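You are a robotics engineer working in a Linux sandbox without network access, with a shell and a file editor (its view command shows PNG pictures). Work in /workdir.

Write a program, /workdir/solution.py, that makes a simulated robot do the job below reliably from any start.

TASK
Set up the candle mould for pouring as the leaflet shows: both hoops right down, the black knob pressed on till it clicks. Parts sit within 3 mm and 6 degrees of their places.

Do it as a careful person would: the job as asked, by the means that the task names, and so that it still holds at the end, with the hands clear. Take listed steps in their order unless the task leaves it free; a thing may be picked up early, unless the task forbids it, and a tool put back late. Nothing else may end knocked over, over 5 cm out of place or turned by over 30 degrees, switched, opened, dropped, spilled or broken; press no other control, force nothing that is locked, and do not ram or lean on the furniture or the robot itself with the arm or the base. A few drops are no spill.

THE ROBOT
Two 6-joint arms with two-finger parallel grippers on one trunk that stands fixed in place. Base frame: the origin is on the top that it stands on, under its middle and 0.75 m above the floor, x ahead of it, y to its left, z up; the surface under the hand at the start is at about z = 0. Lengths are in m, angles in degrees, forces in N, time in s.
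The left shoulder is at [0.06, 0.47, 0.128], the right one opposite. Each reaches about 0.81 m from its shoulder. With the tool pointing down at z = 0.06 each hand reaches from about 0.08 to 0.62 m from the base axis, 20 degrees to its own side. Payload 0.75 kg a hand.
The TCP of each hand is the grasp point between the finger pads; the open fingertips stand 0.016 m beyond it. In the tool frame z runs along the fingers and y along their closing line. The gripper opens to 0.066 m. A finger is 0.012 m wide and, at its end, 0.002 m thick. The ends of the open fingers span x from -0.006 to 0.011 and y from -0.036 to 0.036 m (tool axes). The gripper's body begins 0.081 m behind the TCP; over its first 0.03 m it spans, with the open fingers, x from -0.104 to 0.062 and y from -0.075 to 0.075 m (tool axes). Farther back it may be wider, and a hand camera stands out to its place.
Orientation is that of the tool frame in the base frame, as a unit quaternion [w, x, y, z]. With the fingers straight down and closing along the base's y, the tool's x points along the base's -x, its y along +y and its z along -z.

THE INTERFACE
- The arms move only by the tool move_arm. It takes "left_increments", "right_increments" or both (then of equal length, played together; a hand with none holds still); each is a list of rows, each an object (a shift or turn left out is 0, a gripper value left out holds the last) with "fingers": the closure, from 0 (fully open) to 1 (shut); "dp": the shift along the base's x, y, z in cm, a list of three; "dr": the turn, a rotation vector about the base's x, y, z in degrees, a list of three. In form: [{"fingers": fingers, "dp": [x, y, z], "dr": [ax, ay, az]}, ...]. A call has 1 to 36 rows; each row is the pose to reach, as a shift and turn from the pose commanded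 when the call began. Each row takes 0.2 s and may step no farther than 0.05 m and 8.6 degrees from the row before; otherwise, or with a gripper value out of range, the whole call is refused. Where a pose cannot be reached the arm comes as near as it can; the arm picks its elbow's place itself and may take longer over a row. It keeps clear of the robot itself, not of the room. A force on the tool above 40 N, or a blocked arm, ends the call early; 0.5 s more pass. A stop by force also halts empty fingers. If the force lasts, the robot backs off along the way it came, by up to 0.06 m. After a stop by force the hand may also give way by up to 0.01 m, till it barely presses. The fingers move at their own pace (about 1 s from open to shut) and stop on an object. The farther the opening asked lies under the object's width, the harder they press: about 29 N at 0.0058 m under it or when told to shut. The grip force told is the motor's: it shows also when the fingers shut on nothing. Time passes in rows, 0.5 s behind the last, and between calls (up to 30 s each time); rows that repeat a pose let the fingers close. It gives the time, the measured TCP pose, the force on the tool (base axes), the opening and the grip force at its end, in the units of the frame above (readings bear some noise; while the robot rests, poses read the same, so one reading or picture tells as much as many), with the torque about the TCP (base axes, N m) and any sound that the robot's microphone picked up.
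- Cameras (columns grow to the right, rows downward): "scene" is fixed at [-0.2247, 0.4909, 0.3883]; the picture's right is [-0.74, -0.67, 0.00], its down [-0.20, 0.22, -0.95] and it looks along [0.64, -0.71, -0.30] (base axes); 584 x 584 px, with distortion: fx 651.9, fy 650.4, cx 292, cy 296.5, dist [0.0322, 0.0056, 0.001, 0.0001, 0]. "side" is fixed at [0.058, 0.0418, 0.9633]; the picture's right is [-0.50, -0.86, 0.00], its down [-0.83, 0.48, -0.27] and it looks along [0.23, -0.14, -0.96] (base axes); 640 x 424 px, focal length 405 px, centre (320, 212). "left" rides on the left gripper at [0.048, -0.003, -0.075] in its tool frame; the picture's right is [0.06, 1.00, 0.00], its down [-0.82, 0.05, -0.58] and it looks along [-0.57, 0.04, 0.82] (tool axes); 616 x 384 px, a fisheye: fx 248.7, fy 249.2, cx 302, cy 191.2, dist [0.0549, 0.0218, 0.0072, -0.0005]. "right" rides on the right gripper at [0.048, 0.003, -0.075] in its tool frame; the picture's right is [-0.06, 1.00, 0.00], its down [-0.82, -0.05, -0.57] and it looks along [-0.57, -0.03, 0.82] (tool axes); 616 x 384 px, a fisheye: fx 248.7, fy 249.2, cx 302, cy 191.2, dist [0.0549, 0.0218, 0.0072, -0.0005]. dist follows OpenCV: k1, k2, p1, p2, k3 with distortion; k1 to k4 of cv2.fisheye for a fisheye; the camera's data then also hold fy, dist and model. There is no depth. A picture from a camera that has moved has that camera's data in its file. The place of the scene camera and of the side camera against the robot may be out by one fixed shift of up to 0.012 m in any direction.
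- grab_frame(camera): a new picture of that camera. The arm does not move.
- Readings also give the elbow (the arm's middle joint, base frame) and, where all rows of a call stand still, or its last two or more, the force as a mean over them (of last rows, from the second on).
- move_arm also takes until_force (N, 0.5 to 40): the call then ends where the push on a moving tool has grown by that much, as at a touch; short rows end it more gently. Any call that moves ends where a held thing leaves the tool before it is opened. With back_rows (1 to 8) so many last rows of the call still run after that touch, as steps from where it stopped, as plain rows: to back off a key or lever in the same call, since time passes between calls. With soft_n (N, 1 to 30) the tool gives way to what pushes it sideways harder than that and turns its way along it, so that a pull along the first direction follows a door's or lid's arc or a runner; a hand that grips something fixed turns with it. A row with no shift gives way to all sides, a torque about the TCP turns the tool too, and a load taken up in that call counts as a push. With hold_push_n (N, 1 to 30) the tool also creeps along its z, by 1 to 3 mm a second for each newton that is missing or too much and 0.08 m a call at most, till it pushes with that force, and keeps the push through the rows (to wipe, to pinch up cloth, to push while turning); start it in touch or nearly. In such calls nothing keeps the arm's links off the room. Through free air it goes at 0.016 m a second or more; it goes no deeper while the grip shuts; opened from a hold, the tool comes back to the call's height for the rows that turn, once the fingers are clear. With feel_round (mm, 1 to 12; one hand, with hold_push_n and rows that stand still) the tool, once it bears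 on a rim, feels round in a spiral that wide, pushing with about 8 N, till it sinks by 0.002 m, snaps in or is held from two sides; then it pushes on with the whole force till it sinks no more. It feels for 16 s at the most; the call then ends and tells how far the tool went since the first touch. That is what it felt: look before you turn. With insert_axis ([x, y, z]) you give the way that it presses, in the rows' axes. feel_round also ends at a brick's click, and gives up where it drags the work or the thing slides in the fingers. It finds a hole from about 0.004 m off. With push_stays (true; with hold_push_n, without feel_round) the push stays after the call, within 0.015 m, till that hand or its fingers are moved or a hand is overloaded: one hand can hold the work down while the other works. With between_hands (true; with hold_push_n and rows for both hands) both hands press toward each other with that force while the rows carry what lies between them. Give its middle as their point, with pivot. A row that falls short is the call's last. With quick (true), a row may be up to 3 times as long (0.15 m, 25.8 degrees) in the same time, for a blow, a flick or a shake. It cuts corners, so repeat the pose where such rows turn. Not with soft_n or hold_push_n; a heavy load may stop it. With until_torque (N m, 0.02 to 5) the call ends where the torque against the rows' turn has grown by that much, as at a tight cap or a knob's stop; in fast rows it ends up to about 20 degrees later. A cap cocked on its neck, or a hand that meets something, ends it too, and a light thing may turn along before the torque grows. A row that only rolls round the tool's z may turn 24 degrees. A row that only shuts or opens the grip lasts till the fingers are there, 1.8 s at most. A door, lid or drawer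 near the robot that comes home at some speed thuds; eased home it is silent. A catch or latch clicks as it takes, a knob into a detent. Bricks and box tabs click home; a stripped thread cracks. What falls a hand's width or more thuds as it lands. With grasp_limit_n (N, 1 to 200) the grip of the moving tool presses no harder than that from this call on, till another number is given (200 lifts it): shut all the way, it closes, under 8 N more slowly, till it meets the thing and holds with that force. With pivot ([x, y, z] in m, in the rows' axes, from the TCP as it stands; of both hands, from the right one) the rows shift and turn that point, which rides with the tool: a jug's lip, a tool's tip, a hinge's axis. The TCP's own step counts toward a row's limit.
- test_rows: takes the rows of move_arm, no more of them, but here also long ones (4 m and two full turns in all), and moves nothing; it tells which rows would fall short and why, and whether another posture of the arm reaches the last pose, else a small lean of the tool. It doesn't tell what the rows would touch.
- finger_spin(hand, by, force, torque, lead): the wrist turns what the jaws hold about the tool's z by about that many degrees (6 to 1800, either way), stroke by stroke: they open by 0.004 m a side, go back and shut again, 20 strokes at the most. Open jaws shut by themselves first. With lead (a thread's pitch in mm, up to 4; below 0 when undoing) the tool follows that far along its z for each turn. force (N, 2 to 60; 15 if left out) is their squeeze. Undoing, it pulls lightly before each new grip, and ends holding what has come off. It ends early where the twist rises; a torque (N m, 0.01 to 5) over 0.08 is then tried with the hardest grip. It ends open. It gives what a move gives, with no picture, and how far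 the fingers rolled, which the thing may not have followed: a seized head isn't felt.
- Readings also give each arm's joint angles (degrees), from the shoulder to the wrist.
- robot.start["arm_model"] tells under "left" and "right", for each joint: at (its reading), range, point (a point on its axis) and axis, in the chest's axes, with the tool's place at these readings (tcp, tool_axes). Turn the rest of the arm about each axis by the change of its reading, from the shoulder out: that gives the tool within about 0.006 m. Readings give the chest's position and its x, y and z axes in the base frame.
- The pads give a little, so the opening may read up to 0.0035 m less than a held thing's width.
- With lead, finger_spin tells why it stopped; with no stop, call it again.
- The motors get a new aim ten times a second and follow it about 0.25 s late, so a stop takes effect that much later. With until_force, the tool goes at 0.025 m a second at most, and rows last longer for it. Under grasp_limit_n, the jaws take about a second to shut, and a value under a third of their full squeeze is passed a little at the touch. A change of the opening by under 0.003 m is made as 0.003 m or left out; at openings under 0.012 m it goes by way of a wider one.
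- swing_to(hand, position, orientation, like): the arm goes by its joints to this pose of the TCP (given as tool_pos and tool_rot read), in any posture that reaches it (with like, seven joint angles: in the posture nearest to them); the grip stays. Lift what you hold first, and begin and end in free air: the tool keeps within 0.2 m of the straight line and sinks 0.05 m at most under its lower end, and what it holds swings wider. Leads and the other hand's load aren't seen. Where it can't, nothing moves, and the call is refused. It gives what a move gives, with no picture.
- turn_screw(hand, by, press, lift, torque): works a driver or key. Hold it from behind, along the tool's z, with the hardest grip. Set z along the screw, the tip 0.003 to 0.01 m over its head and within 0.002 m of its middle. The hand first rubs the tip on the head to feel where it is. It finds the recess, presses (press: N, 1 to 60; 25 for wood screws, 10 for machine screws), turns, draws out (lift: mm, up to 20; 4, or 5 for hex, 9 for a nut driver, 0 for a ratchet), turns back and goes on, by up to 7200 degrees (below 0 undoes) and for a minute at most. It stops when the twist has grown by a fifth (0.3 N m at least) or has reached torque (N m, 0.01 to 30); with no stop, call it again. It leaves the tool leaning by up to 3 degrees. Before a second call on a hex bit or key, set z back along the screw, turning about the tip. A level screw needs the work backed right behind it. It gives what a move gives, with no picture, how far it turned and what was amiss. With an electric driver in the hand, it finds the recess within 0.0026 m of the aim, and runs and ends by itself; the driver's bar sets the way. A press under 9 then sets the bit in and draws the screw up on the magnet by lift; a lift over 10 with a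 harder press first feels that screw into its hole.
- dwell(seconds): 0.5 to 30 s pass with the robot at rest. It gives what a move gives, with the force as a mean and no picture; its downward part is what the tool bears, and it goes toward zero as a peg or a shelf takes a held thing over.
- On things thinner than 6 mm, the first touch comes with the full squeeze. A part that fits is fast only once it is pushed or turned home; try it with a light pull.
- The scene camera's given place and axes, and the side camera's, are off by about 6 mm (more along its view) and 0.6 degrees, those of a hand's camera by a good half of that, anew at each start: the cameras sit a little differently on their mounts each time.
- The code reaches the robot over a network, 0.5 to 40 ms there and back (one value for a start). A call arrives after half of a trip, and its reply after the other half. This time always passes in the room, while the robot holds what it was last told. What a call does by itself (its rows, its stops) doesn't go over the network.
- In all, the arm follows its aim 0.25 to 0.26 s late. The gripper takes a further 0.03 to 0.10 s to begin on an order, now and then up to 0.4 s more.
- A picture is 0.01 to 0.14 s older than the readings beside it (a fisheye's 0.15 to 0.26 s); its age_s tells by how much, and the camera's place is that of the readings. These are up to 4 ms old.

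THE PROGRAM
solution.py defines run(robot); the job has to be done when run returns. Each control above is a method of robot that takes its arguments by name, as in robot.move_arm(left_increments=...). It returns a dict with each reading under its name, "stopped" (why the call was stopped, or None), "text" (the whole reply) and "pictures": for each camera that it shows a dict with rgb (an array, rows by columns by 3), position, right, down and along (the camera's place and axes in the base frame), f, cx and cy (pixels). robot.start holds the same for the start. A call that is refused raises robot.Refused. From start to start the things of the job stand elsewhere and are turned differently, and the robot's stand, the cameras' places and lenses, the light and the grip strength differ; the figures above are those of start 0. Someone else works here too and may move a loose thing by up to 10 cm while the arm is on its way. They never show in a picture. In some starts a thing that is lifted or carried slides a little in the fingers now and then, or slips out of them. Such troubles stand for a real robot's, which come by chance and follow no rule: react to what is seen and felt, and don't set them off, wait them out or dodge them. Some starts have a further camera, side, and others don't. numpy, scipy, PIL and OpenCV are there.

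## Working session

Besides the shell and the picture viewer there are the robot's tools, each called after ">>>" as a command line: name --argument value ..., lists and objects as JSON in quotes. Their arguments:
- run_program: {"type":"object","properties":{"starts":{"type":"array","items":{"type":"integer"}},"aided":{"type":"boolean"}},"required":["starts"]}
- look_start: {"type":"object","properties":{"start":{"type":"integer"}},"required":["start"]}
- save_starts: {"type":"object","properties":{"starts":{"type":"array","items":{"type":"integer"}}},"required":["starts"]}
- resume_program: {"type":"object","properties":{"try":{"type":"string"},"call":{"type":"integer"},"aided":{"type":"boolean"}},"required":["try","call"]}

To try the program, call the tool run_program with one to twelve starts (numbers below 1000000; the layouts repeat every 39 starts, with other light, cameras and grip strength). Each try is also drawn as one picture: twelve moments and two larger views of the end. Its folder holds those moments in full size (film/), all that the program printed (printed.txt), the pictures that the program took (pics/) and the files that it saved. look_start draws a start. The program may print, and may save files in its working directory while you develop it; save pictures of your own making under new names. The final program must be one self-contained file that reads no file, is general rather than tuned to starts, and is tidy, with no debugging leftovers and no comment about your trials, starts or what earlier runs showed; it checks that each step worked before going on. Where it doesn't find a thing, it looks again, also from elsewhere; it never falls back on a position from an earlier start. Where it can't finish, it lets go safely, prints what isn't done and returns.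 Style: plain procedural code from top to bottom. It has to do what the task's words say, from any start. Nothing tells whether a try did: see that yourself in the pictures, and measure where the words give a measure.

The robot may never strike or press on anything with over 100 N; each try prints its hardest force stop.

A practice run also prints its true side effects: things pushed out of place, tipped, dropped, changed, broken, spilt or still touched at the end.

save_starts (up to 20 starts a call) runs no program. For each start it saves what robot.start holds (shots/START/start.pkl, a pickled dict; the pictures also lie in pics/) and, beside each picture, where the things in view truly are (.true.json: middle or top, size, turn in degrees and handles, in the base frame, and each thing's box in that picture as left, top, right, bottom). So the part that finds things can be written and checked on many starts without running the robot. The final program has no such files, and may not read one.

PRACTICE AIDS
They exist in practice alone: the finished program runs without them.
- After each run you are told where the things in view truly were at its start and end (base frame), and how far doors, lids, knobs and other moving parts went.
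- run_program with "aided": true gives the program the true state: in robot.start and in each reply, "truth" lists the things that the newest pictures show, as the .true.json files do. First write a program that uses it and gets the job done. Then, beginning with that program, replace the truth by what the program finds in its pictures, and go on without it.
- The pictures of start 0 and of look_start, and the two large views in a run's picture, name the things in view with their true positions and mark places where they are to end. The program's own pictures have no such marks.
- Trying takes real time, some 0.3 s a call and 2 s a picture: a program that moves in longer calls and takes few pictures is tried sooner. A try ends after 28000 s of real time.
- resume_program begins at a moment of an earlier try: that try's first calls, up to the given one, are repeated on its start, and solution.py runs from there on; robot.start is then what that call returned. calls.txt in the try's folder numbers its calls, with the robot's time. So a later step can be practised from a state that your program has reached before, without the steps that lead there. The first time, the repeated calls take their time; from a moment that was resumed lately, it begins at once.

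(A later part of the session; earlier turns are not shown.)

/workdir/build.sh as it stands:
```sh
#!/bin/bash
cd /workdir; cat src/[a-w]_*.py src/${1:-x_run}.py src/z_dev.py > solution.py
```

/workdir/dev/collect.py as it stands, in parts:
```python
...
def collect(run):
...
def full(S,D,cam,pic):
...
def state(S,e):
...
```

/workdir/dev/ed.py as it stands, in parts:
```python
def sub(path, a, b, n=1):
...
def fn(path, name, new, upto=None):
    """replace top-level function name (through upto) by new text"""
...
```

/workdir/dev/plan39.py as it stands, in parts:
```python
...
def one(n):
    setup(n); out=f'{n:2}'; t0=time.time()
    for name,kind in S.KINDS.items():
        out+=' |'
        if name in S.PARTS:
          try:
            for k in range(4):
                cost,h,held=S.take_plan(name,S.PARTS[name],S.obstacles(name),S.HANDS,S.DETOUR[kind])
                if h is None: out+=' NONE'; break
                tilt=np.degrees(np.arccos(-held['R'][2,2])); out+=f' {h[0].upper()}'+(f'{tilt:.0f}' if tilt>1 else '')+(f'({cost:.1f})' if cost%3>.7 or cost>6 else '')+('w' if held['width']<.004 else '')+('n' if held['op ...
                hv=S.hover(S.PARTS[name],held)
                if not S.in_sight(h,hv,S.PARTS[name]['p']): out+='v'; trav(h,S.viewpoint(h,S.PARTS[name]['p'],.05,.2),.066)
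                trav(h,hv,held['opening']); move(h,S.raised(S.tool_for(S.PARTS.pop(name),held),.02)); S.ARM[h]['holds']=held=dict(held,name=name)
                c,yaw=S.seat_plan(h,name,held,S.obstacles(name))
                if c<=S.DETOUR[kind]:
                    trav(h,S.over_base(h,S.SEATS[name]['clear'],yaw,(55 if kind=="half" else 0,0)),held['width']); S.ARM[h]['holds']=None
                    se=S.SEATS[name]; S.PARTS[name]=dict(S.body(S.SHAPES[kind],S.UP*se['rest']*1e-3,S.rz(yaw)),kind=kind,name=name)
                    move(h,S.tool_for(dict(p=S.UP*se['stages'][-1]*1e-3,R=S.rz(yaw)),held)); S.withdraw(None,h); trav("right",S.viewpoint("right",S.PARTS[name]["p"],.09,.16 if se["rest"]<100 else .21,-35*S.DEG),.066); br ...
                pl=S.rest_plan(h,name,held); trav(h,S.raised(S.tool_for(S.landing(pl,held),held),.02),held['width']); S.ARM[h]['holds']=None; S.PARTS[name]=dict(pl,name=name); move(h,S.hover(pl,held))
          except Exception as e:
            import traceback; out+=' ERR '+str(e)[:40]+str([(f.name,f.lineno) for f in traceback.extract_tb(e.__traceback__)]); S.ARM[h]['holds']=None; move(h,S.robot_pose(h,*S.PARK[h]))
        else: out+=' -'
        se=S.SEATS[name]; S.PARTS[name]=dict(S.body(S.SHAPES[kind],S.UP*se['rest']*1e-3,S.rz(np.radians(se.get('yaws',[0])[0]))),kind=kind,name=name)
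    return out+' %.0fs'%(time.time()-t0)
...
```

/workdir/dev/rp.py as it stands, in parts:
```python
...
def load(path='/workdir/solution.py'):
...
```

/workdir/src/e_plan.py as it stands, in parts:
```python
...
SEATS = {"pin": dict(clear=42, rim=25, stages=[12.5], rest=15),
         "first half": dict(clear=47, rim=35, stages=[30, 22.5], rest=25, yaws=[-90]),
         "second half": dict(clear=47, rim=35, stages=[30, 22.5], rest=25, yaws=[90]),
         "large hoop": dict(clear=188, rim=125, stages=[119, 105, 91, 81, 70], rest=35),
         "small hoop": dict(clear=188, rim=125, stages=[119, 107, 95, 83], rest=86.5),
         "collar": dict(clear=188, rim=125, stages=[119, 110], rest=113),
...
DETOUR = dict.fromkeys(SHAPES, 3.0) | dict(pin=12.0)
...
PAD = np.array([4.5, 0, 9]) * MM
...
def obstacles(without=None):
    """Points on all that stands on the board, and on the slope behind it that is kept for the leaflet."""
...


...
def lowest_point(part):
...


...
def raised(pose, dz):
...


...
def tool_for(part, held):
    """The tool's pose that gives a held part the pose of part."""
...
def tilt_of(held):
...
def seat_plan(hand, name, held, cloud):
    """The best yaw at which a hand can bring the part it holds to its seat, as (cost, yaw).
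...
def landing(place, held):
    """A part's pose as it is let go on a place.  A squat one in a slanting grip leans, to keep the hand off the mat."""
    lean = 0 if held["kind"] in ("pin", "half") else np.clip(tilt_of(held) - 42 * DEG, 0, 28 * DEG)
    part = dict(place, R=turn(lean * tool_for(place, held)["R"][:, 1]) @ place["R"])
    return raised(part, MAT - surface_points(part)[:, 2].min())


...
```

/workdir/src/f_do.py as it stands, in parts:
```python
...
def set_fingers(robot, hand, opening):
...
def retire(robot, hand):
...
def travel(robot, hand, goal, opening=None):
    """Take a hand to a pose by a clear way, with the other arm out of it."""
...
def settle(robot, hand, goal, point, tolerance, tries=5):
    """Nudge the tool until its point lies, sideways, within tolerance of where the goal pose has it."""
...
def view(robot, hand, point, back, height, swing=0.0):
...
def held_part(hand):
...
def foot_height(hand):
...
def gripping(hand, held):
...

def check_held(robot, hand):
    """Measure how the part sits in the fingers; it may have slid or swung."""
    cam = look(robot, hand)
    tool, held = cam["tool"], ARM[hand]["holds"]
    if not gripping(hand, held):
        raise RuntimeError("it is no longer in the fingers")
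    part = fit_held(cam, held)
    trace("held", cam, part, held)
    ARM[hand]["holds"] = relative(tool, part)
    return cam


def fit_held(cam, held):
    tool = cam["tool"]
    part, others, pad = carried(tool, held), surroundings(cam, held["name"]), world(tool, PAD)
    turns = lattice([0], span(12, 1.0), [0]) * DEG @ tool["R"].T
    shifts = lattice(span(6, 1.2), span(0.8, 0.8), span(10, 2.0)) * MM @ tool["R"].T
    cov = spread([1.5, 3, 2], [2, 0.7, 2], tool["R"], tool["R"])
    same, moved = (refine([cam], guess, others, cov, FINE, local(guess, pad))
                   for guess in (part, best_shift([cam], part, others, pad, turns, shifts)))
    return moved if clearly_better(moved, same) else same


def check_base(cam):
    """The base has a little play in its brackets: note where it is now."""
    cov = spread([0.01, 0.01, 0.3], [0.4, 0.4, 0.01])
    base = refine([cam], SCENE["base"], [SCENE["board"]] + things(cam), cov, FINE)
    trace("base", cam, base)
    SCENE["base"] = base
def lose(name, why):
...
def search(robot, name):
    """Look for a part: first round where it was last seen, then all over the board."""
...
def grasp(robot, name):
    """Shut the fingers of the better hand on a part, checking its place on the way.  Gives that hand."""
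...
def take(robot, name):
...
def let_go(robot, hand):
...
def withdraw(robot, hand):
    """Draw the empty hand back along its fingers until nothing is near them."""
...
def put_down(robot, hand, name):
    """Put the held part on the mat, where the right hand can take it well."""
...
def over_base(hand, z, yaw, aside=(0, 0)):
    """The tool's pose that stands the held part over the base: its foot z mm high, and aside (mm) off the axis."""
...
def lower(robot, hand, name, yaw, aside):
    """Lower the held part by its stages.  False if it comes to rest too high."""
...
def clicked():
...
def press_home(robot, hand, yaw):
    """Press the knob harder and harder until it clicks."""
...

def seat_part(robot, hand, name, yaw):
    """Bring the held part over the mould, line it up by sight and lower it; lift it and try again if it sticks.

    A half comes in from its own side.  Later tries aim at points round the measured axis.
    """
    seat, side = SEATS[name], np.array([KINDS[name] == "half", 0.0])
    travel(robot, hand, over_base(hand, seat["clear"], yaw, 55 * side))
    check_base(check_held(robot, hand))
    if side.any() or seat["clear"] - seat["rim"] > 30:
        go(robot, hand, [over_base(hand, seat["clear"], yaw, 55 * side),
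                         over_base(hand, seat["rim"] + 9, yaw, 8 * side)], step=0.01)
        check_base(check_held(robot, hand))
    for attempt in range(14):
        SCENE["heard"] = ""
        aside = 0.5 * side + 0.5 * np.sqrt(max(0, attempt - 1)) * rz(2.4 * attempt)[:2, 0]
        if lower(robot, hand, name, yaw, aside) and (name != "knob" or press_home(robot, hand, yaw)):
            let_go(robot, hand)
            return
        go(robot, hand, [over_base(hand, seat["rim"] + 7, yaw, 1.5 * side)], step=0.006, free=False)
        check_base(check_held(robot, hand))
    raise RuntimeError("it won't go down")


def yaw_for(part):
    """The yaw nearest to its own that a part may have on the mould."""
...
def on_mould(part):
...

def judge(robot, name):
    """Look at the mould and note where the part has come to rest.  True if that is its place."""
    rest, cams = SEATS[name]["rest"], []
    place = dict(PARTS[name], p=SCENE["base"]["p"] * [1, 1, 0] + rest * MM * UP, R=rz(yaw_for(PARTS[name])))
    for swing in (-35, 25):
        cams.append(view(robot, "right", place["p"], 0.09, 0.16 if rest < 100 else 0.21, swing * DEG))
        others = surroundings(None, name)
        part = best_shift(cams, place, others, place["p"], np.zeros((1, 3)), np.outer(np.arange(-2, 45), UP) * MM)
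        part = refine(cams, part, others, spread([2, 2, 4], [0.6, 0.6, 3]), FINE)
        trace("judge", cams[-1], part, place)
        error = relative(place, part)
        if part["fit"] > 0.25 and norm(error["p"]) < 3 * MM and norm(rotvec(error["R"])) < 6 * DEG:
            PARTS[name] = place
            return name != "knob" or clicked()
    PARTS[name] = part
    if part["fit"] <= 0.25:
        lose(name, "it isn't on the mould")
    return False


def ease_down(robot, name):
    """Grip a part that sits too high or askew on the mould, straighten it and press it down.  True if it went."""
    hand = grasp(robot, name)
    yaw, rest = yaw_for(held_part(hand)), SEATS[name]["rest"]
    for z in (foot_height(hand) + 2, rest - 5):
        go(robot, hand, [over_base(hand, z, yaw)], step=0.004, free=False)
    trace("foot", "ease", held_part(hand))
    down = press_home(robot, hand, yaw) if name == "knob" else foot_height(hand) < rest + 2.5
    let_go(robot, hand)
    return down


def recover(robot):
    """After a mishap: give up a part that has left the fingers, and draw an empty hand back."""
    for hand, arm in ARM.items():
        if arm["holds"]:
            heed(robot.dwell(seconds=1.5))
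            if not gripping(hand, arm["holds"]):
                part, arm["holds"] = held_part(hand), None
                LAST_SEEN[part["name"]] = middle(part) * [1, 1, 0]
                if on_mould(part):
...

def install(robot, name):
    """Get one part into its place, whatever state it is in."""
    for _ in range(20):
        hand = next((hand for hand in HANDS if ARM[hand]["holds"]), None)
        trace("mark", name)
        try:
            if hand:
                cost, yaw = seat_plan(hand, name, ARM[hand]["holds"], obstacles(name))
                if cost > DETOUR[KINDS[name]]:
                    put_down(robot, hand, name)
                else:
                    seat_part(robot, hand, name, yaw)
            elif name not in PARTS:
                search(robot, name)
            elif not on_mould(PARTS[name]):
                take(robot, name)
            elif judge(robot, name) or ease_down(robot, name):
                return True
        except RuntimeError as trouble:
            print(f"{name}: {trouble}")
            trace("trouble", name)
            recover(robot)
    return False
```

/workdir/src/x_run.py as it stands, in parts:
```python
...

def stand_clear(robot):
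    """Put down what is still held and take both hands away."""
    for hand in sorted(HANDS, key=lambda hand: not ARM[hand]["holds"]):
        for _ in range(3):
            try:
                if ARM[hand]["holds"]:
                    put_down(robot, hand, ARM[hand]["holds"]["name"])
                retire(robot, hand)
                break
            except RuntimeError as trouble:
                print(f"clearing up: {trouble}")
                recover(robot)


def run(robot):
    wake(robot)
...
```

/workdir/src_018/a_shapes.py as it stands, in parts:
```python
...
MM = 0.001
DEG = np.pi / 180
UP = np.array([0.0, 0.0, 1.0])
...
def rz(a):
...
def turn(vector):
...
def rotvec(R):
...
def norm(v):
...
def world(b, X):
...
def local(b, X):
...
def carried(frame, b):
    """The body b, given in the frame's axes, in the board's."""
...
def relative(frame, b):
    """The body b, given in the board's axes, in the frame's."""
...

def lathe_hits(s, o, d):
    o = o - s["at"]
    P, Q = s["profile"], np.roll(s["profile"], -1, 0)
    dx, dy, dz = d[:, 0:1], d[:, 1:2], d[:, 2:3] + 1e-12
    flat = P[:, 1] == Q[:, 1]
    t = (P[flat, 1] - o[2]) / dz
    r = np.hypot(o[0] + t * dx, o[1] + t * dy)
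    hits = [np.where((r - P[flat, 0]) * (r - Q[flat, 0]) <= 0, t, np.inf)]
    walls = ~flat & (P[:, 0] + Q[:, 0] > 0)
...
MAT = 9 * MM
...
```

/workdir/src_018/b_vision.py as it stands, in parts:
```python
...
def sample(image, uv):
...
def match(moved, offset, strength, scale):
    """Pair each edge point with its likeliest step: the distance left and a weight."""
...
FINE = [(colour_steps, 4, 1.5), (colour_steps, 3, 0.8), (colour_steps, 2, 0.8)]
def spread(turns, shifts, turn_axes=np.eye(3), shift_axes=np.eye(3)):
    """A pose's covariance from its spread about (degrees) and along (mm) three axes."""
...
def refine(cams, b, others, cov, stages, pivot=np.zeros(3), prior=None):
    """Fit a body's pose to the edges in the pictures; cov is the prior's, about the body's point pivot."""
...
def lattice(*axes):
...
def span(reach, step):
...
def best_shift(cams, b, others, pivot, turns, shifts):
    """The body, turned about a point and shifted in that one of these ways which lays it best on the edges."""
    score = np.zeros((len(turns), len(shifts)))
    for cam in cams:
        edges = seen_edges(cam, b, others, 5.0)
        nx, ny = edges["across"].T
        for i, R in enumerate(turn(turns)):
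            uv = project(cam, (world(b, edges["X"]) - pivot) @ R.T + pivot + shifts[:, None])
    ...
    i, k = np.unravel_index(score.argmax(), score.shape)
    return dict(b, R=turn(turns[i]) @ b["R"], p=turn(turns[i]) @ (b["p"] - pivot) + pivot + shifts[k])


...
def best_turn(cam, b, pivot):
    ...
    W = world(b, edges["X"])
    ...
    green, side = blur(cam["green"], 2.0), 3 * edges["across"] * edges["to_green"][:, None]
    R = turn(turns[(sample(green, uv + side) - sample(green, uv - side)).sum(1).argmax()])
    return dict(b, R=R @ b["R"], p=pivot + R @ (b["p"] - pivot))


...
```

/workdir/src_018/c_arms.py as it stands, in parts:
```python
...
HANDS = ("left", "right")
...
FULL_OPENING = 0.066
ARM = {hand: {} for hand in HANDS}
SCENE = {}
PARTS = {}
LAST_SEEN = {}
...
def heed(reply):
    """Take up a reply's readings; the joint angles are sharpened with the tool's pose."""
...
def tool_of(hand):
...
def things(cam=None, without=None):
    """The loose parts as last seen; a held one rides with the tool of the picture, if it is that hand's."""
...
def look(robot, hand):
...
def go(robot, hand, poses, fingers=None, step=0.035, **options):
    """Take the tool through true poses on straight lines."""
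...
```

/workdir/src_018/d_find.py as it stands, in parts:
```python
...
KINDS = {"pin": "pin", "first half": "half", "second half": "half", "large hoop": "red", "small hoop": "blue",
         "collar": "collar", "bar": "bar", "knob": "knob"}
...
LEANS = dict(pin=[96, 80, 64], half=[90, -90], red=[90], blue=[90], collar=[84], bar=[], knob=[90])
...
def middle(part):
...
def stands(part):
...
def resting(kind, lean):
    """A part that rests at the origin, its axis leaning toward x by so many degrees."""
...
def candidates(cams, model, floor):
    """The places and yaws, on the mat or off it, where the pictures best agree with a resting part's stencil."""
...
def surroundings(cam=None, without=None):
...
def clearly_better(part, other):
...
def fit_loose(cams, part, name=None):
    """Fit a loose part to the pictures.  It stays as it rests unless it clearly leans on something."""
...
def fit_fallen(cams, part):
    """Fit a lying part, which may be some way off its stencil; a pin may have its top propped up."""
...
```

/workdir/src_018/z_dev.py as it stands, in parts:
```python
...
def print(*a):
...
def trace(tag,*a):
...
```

View /workdir/pics/m.png

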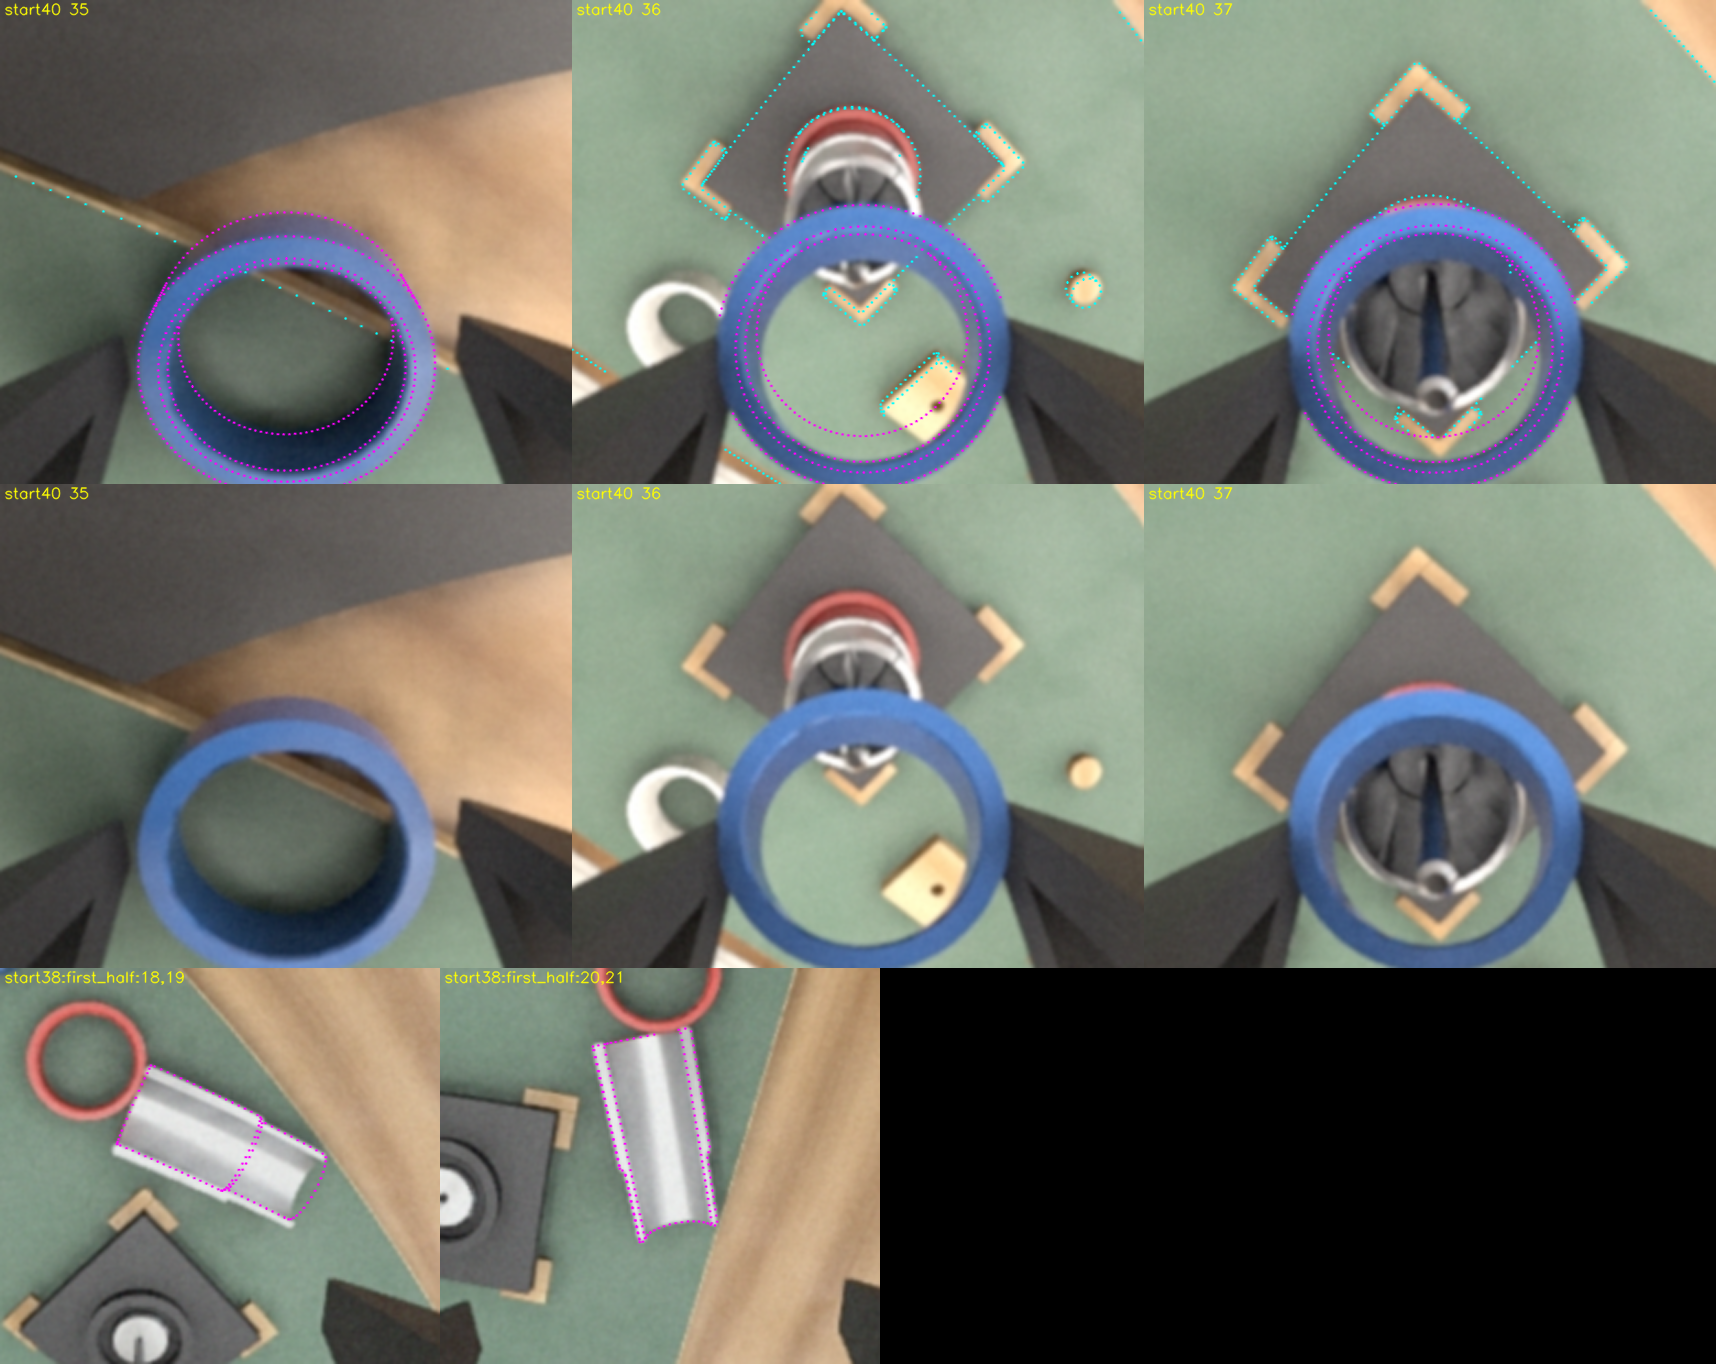

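```bash
cd /workdir/dev; cp -r ../src ../src_019; python3 - <<'E'
from ed import *
fn('f_do.py','check_held','''
def check_held(robot, hand):
    """Measure how the part sits in the fingers; it may have slid or swung."""
    cam, held = look(robot, hand), ARM[hand]["holds"]
    if not gripping(hand, held):
        raise RuntimeError("it is no longer in the fingers")
    ARM[hand]["holds"] = relative(cam["tool"], fit_held(cam, held))
    trace("held", cam, carried(cam["tool"], ARM[hand]["holds"]), held)
    if norm(rotvec(ARM[hand]["holds"]["R"] @ held["R"].T)) > 8 * DEG:
        raise RuntimeError("it has swung in the fingers")
    return cam


def fit_held(cam, held):
    """Fit a held part to a picture.  It stays as it sat unless it has clearly moved between the pads."""
    tool = cam["tool"]
    part, others, pad = carried(tool, held), surroundings(cam, held["name"]), world(tool, PAD)
    turns = lattice([0], span(12, 1.0), [0]) * DEG @ tool["R"].T
    shifts = lattice(span(7.2, 1.2), span(0.8, 0.8), span(10, 2.0)) * MM @ tool["R"].T
    cov = spread([1.5, 3, 2], [2, 0.7, 2], tool["R"], tool["R"])
    same, moved = refine([cam], part, others, cov, FINE, local(part, pad)), []
    for swing in span(40, 20) * DEG:
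        guess = turned(part, turn(swing * tool["R"][:, 1]), pad)
        guess = best_shift([cam], guess, others, pad, turns, shifts)
        moved.append(refine([cam], guess, others, cov, FINE, local(guess, pad)))
    best = max(moved, key=lambda part: part["support"] * part["fit"])
    return best if clearly_better(best, same) else same
''',upto='fit_held')
sub('a_shapes.py','''def lathe_hits(''','''def turned(b, R, pivot, shift=0):
    return dict(b, R=R @ b["R"], p=pivot + R @ (b["p"] - pivot) + shift)


def lathe_hits(''')
sub('b_vision.py','''    return dict(b, R=turn(turns[i]) @ b["R"], p=turn(turns[i]) @ (b["p"] - pivot) + pivot + shifts[k])''','''    return turned(b, turn(turns[i]), pivot, shifts[k])''')
sub('b_vision.py','''    R = turn(turns[(sample(green, uv + side) - sample(green, uv - side)).sum(1).argmax()])
    return dict(b, R=R @ b["R"], p=pivot + R @ (b["p"] - pivot))''','''    return turned(b, turn(turns[(sample(green, uv + side) - sample(green, uv - side)).sum(1).argmax()]), pivot)''')
fn('d_find.py','find','''
def likelier(part, other):
    """Of two readings of one thing the one with more edges matched is likelier; of two things, the closer match."""
    if norm(middle(part) - middle(other)) < 0.03:
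        return part["support"] * part["fit"] > other["support"] * other["fit"]
    return part["score"] * part["fit"] ** 2 > other["score"] * other["fit"] ** 2


def find(cams, name):
    """Search the pictures for a part, standing or fallen, on the mat or beside it.  True if it was found."""
    PARTS.pop(name, None)
    kind, found = KINDS[name], None
    for floor, lean in lattice([MAT, 0], [0] + LEANS[kind]):
        if found and (floor == 0 or (stands(found) and found["fit"] > 0.5)):
            break
        for score, guess in candidates(cams, resting(kind, lean), floor):
            taken = [middle(other) for other in things() + [SCENE["base"]]]
            if score > 0.17 and norm((middle(guess) - taken)[:, :2]).min() > 0.02:
                part = dict(fit_fallen(cams, guess) if lean else fit_loose(cams, guess), name=name, score=score)
                trace("candidate", name, score, part, floor, lean)
                if part["fit"] > max(0.33, 0.17 / score) and (not found or likelier(part, found)):
                    found = part
    if found:
        PARTS[name] = found
    return found is not None
''')
E
cd ..; ./build.sh; cd dev; cat > t21.py <<'E'
"""re-fit all held events with the present fit_held; list those that differ from what the run had"""
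from collect import *
import time,glob
from multiprocessing import Pool
S=load(); S._HOOK[:]=[]
def one(run):
    D=collect(run); out=[]; t=time.time(); n=0
    for e in D['events']:
        if e['tag']!='held': continue
        state(S,e); cam=full(S,D,e['cam'],e['pic']); p=S.fit_held(cam,e['was']); o=e['part']; n+=1
        h=S.relative(cam['tool'],p); sw=np.degrees(S.rotvec(h['R']@e['was']['R'].T))
        if S.norm(p['p']-o['p'])>.0012 or S.norm(S.rotvec(p['R']@o['R'].T))>.04 or abs(sw[1])>6:
            out.append(f"{run} pic{e['pic']} {p['name']} old {o['fit']:.2f}/{o['support']:.0f} new {p['fit']:.2f}/{p['support']:.0f} shift {(h['p']-e['was']['p'])*1e3} swing {sw}")
    return out,(time.time()-t)/max(n,1)
if __name__=='__main__':
    runs=[r.split('/')[-1] for a in sys.argv[1:] for r in sorted(glob.glob('/workdir/runs/'+a+'*'))]
    with Pool(2) as p:
        for o,t in p.imap(one,runs): print('\n'.join(o)) if o else 0
    print('s per fit',t)
E
OMP_NUM_THREADS=1 timeout 570 python3 t21.py 019 018
```

```text
019_start38 pic27 first half old 0.56/176 new 0.65/239 shift [-61.5   -0.72 -34.  ] swing [ -0.04 -39.61   0.72]
019_start40 pic18 first half old 0.50/145 new 0.61/212 shift [-58.72   0.32 -36.27] swing [  0.16 -39.24   0.05]
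019_start40 pic36 small hoop old 0.37/162 new 0.45/187 shift [-7.24  0.09 -0.45] swing [ -0.35 -42.11  -0.27]
019_start40 pic37 small hoop old 0.31/130 new 0.48/212 shift [-4.06  0.24 -2.59] swing [ -0.63 -30.17  -0.57]
019_start44 pic21 first half old 0.46/137 new 0.61/218 shift [-62.36   0.96 -34.03] swing [  0.07 -39.11   0.09]
019_start50 pic22 first half old 0.47/146 new 0.62/202 shift [-47.47   1.44  -5.34] swing [ -0.27 -30.5   -0.25]
019_start61 pic18 first half old 0.58/174 new 0.65/228 shift [-60.62  -0.01 -37.65] swing [  0.41 -40.21  -0.28]
019_start71 pic19 first half old 0.53/156 new 0.60/188 shift [-46.02   0.31  -5.94] swing [  0.17 -30.57  -0.17]
018_start22 pic18 first half old 0.47/141 new 0.61/215 shift [-62.56   2.67 -35.35] swing [ -1.01 -39.18  -0.59]
018_start22 pic19 first half old 0.47/139 new 0.63/199 shift [-47.16   3.35  -4.04] swing [ -1.96 -30.43  -0.63]
018_start32 pic20 first half old 0.49/147 new 0.59/185 shift [-45.11   4.63  -5.91] swing [ -2.2  -30.13  -1.07]
018_start37 pic21 first half old 0.52/150 new 0.58/204 shift [-57.34   0.15 -38.46] swing [  0.18 -39.43   0.52]
018_start38 pic25 first half old 0.58/178 new 0.61/222 shift [-62.25   2.   -35.99] swing [ -0.61 -40.88   0.05]
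018_start38 pic48 collar old 0.70/349 new 0.70/349 shift [-4.15  0.05 -3.4 ] swing [ 0.07 -6.56  0.  ]
s per fit 0.9555969874064127
```

```bash
cd /workdir/dev; python3 - <<'E'
from ed import *
sub('f_do.py','''    for swing in span(40, 20) * DEG:''','''    for swing in [0] if held["kind"] == "half" else span(40, 20) * DEG:''')
sub('e_plan.py','''    lean = 0 if held["kind"] in ("pin", "half") else np.clip(tilt_of(held) - 42 * DEG, 0, 28 * DEG)
    part = dict(place, R=turn(lean * tool_for(place, held)["R"][:, 1]) @ place["R"])
''','''    lean = 0 if held["kind"] in ("pin", "half") else np.clip(tilt_of(held) - 30 * DEG, 0, 28 * DEG)
    axis = np.cross(UP, tool_for(place, held)["R"][:, 2])
    part = dict(place, R=turn(lean * axis / (norm(axis) + 1e-9)) @ place["R"])
''')
fn('f_do.py','seat_part','''
def leave_seated(robot, hand, name, yaw):
    """Let go of a seated part.  The pin leans as bar and knob are left, so they are first set over the axis."""
    if name in ("bar", "knob"):
        settle(robot, hand, over_base(hand, SEATS[name]["rest"] + 0.5, yaw), ARM[hand]["holds"]["p"], 0.7 * MM, 4)
    let_go(robot, hand)


def seat_part(robot, hand, name, yaw):
    """Bring the held part over the mould, line it up by sight and lower it; lift it and try again if it sticks.

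    A half comes in from its own side.  Later tries aim at points round the measured axis.
    """
    seat, side = SEATS[name], np.array([KINDS[name] == "half", 0.0])
    travel(robot, hand, over_base(hand, seat["clear"], yaw, 55 * side))
    check_base(check_held(robot, hand))
    if side.any() or seat["clear"] - seat["rim"] > 30:
        go(robot, hand, [over_base(hand, seat["clear"], yaw, 55 * side),
                         over_base(hand, seat["rim"] + 9, yaw, 8 * side)], step=0.01)
        check_base(check_held(robot, hand))
    for attempt in range(14):
        SCENE["heard"] = ""
        aside = 0.5 * side + 0.5 * np.sqrt(max(0, attempt - 1)) * rz(2.4 * attempt)[:2, 0]
        if lower(robot, hand, name, yaw, aside) and (name != "knob" or press_home(robot, hand, yaw)):
            leave_seated(robot, hand, name, yaw)
            return
        go(robot, hand, [over_base(hand, seat["rim"] + 7, yaw, 1.5 * side)], step=0.006, free=False)
        check_base(check_held(robot, hand))
    raise RuntimeError("it won't go down")
''')
fn('f_do.py','judge','''
def judge(robot, name):
    """Look at the mould from two sides and note where the part has come to rest.  True if that is its place."""
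    rest, free = SEATS[name]["rest"], name in ("bar", "knob")
    place = dict(PARTS[name], p=SCENE["base"]["p"] * [1, 1, 0] + rest * MM * UP, R=rz(yaw_for(PARTS[name])))
    cams = [view(robot, "right", place["p"], 0.09, 0.16 if rest < 100 else 0.21, swing * DEG) for swing in (-35, 35)]
    others, play = surroundings(None, name), 2 if free else 0.6
    part = best_shift(cams, place, others, place["p"], np.zeros((1, 3)), np.outer(np.arange(-2, 45), UP) * MM)
    PARTS[name] = part = refine(cams, part, others, spread([2, 2, 4], [play, play, 3]), FINE)
    trace("judge", cams[-1], part, place)
    if part["fit"] < 0.25:
        lose(name, "it isn't on the mould")
    error = relative(place, part)
    if norm(error["p"][:2]) > 2 * MM or abs(error["p"][2]) > 2.5 * MM or norm(rotvec(error["R"])) > 4 * DEG:
        return False
    PARTS[name] = place
    return name != "knob" or clicked()


def ease_down(robot, name):
    """Grip a part that sits too high or askew on the mould, straighten it and press it down.  True if it went."""
    hand = grasp(robot, name)
    yaw, rest = yaw_for(held_part(hand)), SEATS[name]["rest"]
    for z in (foot_height(hand) + 2, rest - 5):
        go(robot, hand, [over_base(hand, z, yaw)], step=0.004, free=False)
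    trace("foot", "ease", held_part(hand))
    down = press_home(robot, hand, yaw) if name == "knob" else foot_height(hand) < rest + 2.5
    leave_seated(robot, hand, name, yaw)
    return down


def recover(robot):
    """After a mishap: give up a part that has left the fingers, lift one that hasn't, and draw an empty hand back."""
    for hand, arm in ARM.items():
        if arm["holds"]:
            heed(robot.dwell(seconds=1.5))
            part = held_part(hand)
            at_mould = norm(part["p"][:2]) < 0.02
            if not gripping(hand, part):
                LAST_SEEN[part["name"]], arm["holds"] = middle(part) * [1, 1, 0], None
                if at_mould:
                    PARTS[part["name"]] = dict(part, p=part["p"] * UP, R=rz(yaw_for(part)))
            elif at_mould and lowest_point(part) < SEATS[part["name"]]["clear"] * MM - 0.005:
                rise = SEATS[part["name"]]["clear"] * MM - lowest_point(part)
                go(robot, hand, [raised(tool_of(hand), rise)], step=0.01, free=False)
        if not arm["holds"] and tool_of(hand)["p"][2] < 0.2:
            set_fingers(robot, hand, min(FULL_OPENING, arm["opening"] + 0.006))
            withdraw(robot, hand)


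def advance(robot, name, eased):
    """Take the next step with a part, whatever state it is in.  True once it is in its place."""
''',upto='install')
E
python3 - <<'E'
s=open('/workdir/src/f_do.py').read()
i=s.index('def advance(')
s=s[:i]+'''def install(robot, name):
    """Get one part into its place, whatever state it is in.  True once it is seen there, or twice felt there."""
    felt, troubled = 0, False
    for _ in range(24):
        trace("mark", name)
        try:
            if troubled:
                troubled = False
                recover(robot)
            hand = next((hand for hand in HANDS if ARM[hand]["holds"]), None)
            if hand:
                cost, yaw = seat_plan(hand, name, ARM[hand]["holds"], obstacles(name))
                if cost > DETOUR[KINDS[name]]:
                    put_down(robot, hand, name)
                else:
                    seat_part(robot, hand, name, yaw)
            elif name not in PARTS:
                search(robot, name)
            elif not on_mould(PARTS[name]):
                take(robot, name)
            elif judge(robot, name) or felt == 2:
                return True
            else:
                felt += ease_down(robot, name)
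        except RuntimeError as trouble:
            print(f"{name}: {trouble}")
            troubled = True
    return False
'''
open('/workdir/src/f_do.py','w').write(s)
import sys; sys.path.insert(0,'/workdir/dev')
from ed import *
fn('x_run.py','stand_clear','''
def stand_clear(robot):
    """Put down what is still held and take both hands away."""
    for attempt in range(4):
        try:
            if attempt:
                recover(robot)
            for hand in sorted(HANDS, key=lambda hand: not ARM[hand]["holds"]):
                if ARM[hand]["holds"]:
                    put_down(robot, hand, ARM[hand]["holds"]["name"])
                retire(robot, hand)
            return
        except RuntimeError as trouble:
            print(f"clearing up: {trouble}")
''')
E
cd ..; ./build.sh; cd dev; sed -i 's/,-35\*S.DEG),.066); break/,-35*S.DEG),.066); trav("right",S.viewpoint("right",S.PARTS[name]["p"],.09,.16 if se["rest"]<100 else .21,35*S.DEG),.066); break/' plan39.py; OMP_NUM_THREADS=1 python3 plan39.py | cut -c1-220 | grep -E "ERR|NONE|^(14|22|32| 7|38| 8)"
```

```text
 7 | R40(2.4) | R | R | R | R | R | R | L R 11s
 8 | R40(2.5) | L R | R | R | R | R20(0.8) | R | L R 10s
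14 | R80(17.3)v | R | L R | R | R | R | R | L R 9s
22 | R80(9.7)v | R(1.0) | R | R | R | R | R | L R 12s
32 | R70(8.1)v | L R | R | R | R | R | R | L R 9s
38 | R40(2.4) | R(1.5) | L R | R | R | R | R | L R 7s
```

```bash
cd /workdir/dev; python3 - <<'E'
from ed import *
sub('f_do.py','''    part = best_shift(cams, place, others, place["p"], np.zeros((1, 3)), np.outer(np.arange(-2, 45), UP) * MM)
''','''    rises = np.outer(np.arange(-2, SEATS[name]["rim"] - rest + 6), UP) * MM
    part = best_shift(cams, place, others, place["p"], np.zeros((1, 3)), rises)
''')
E
cd ..; ./build.sh
```

```text
(no output)
```

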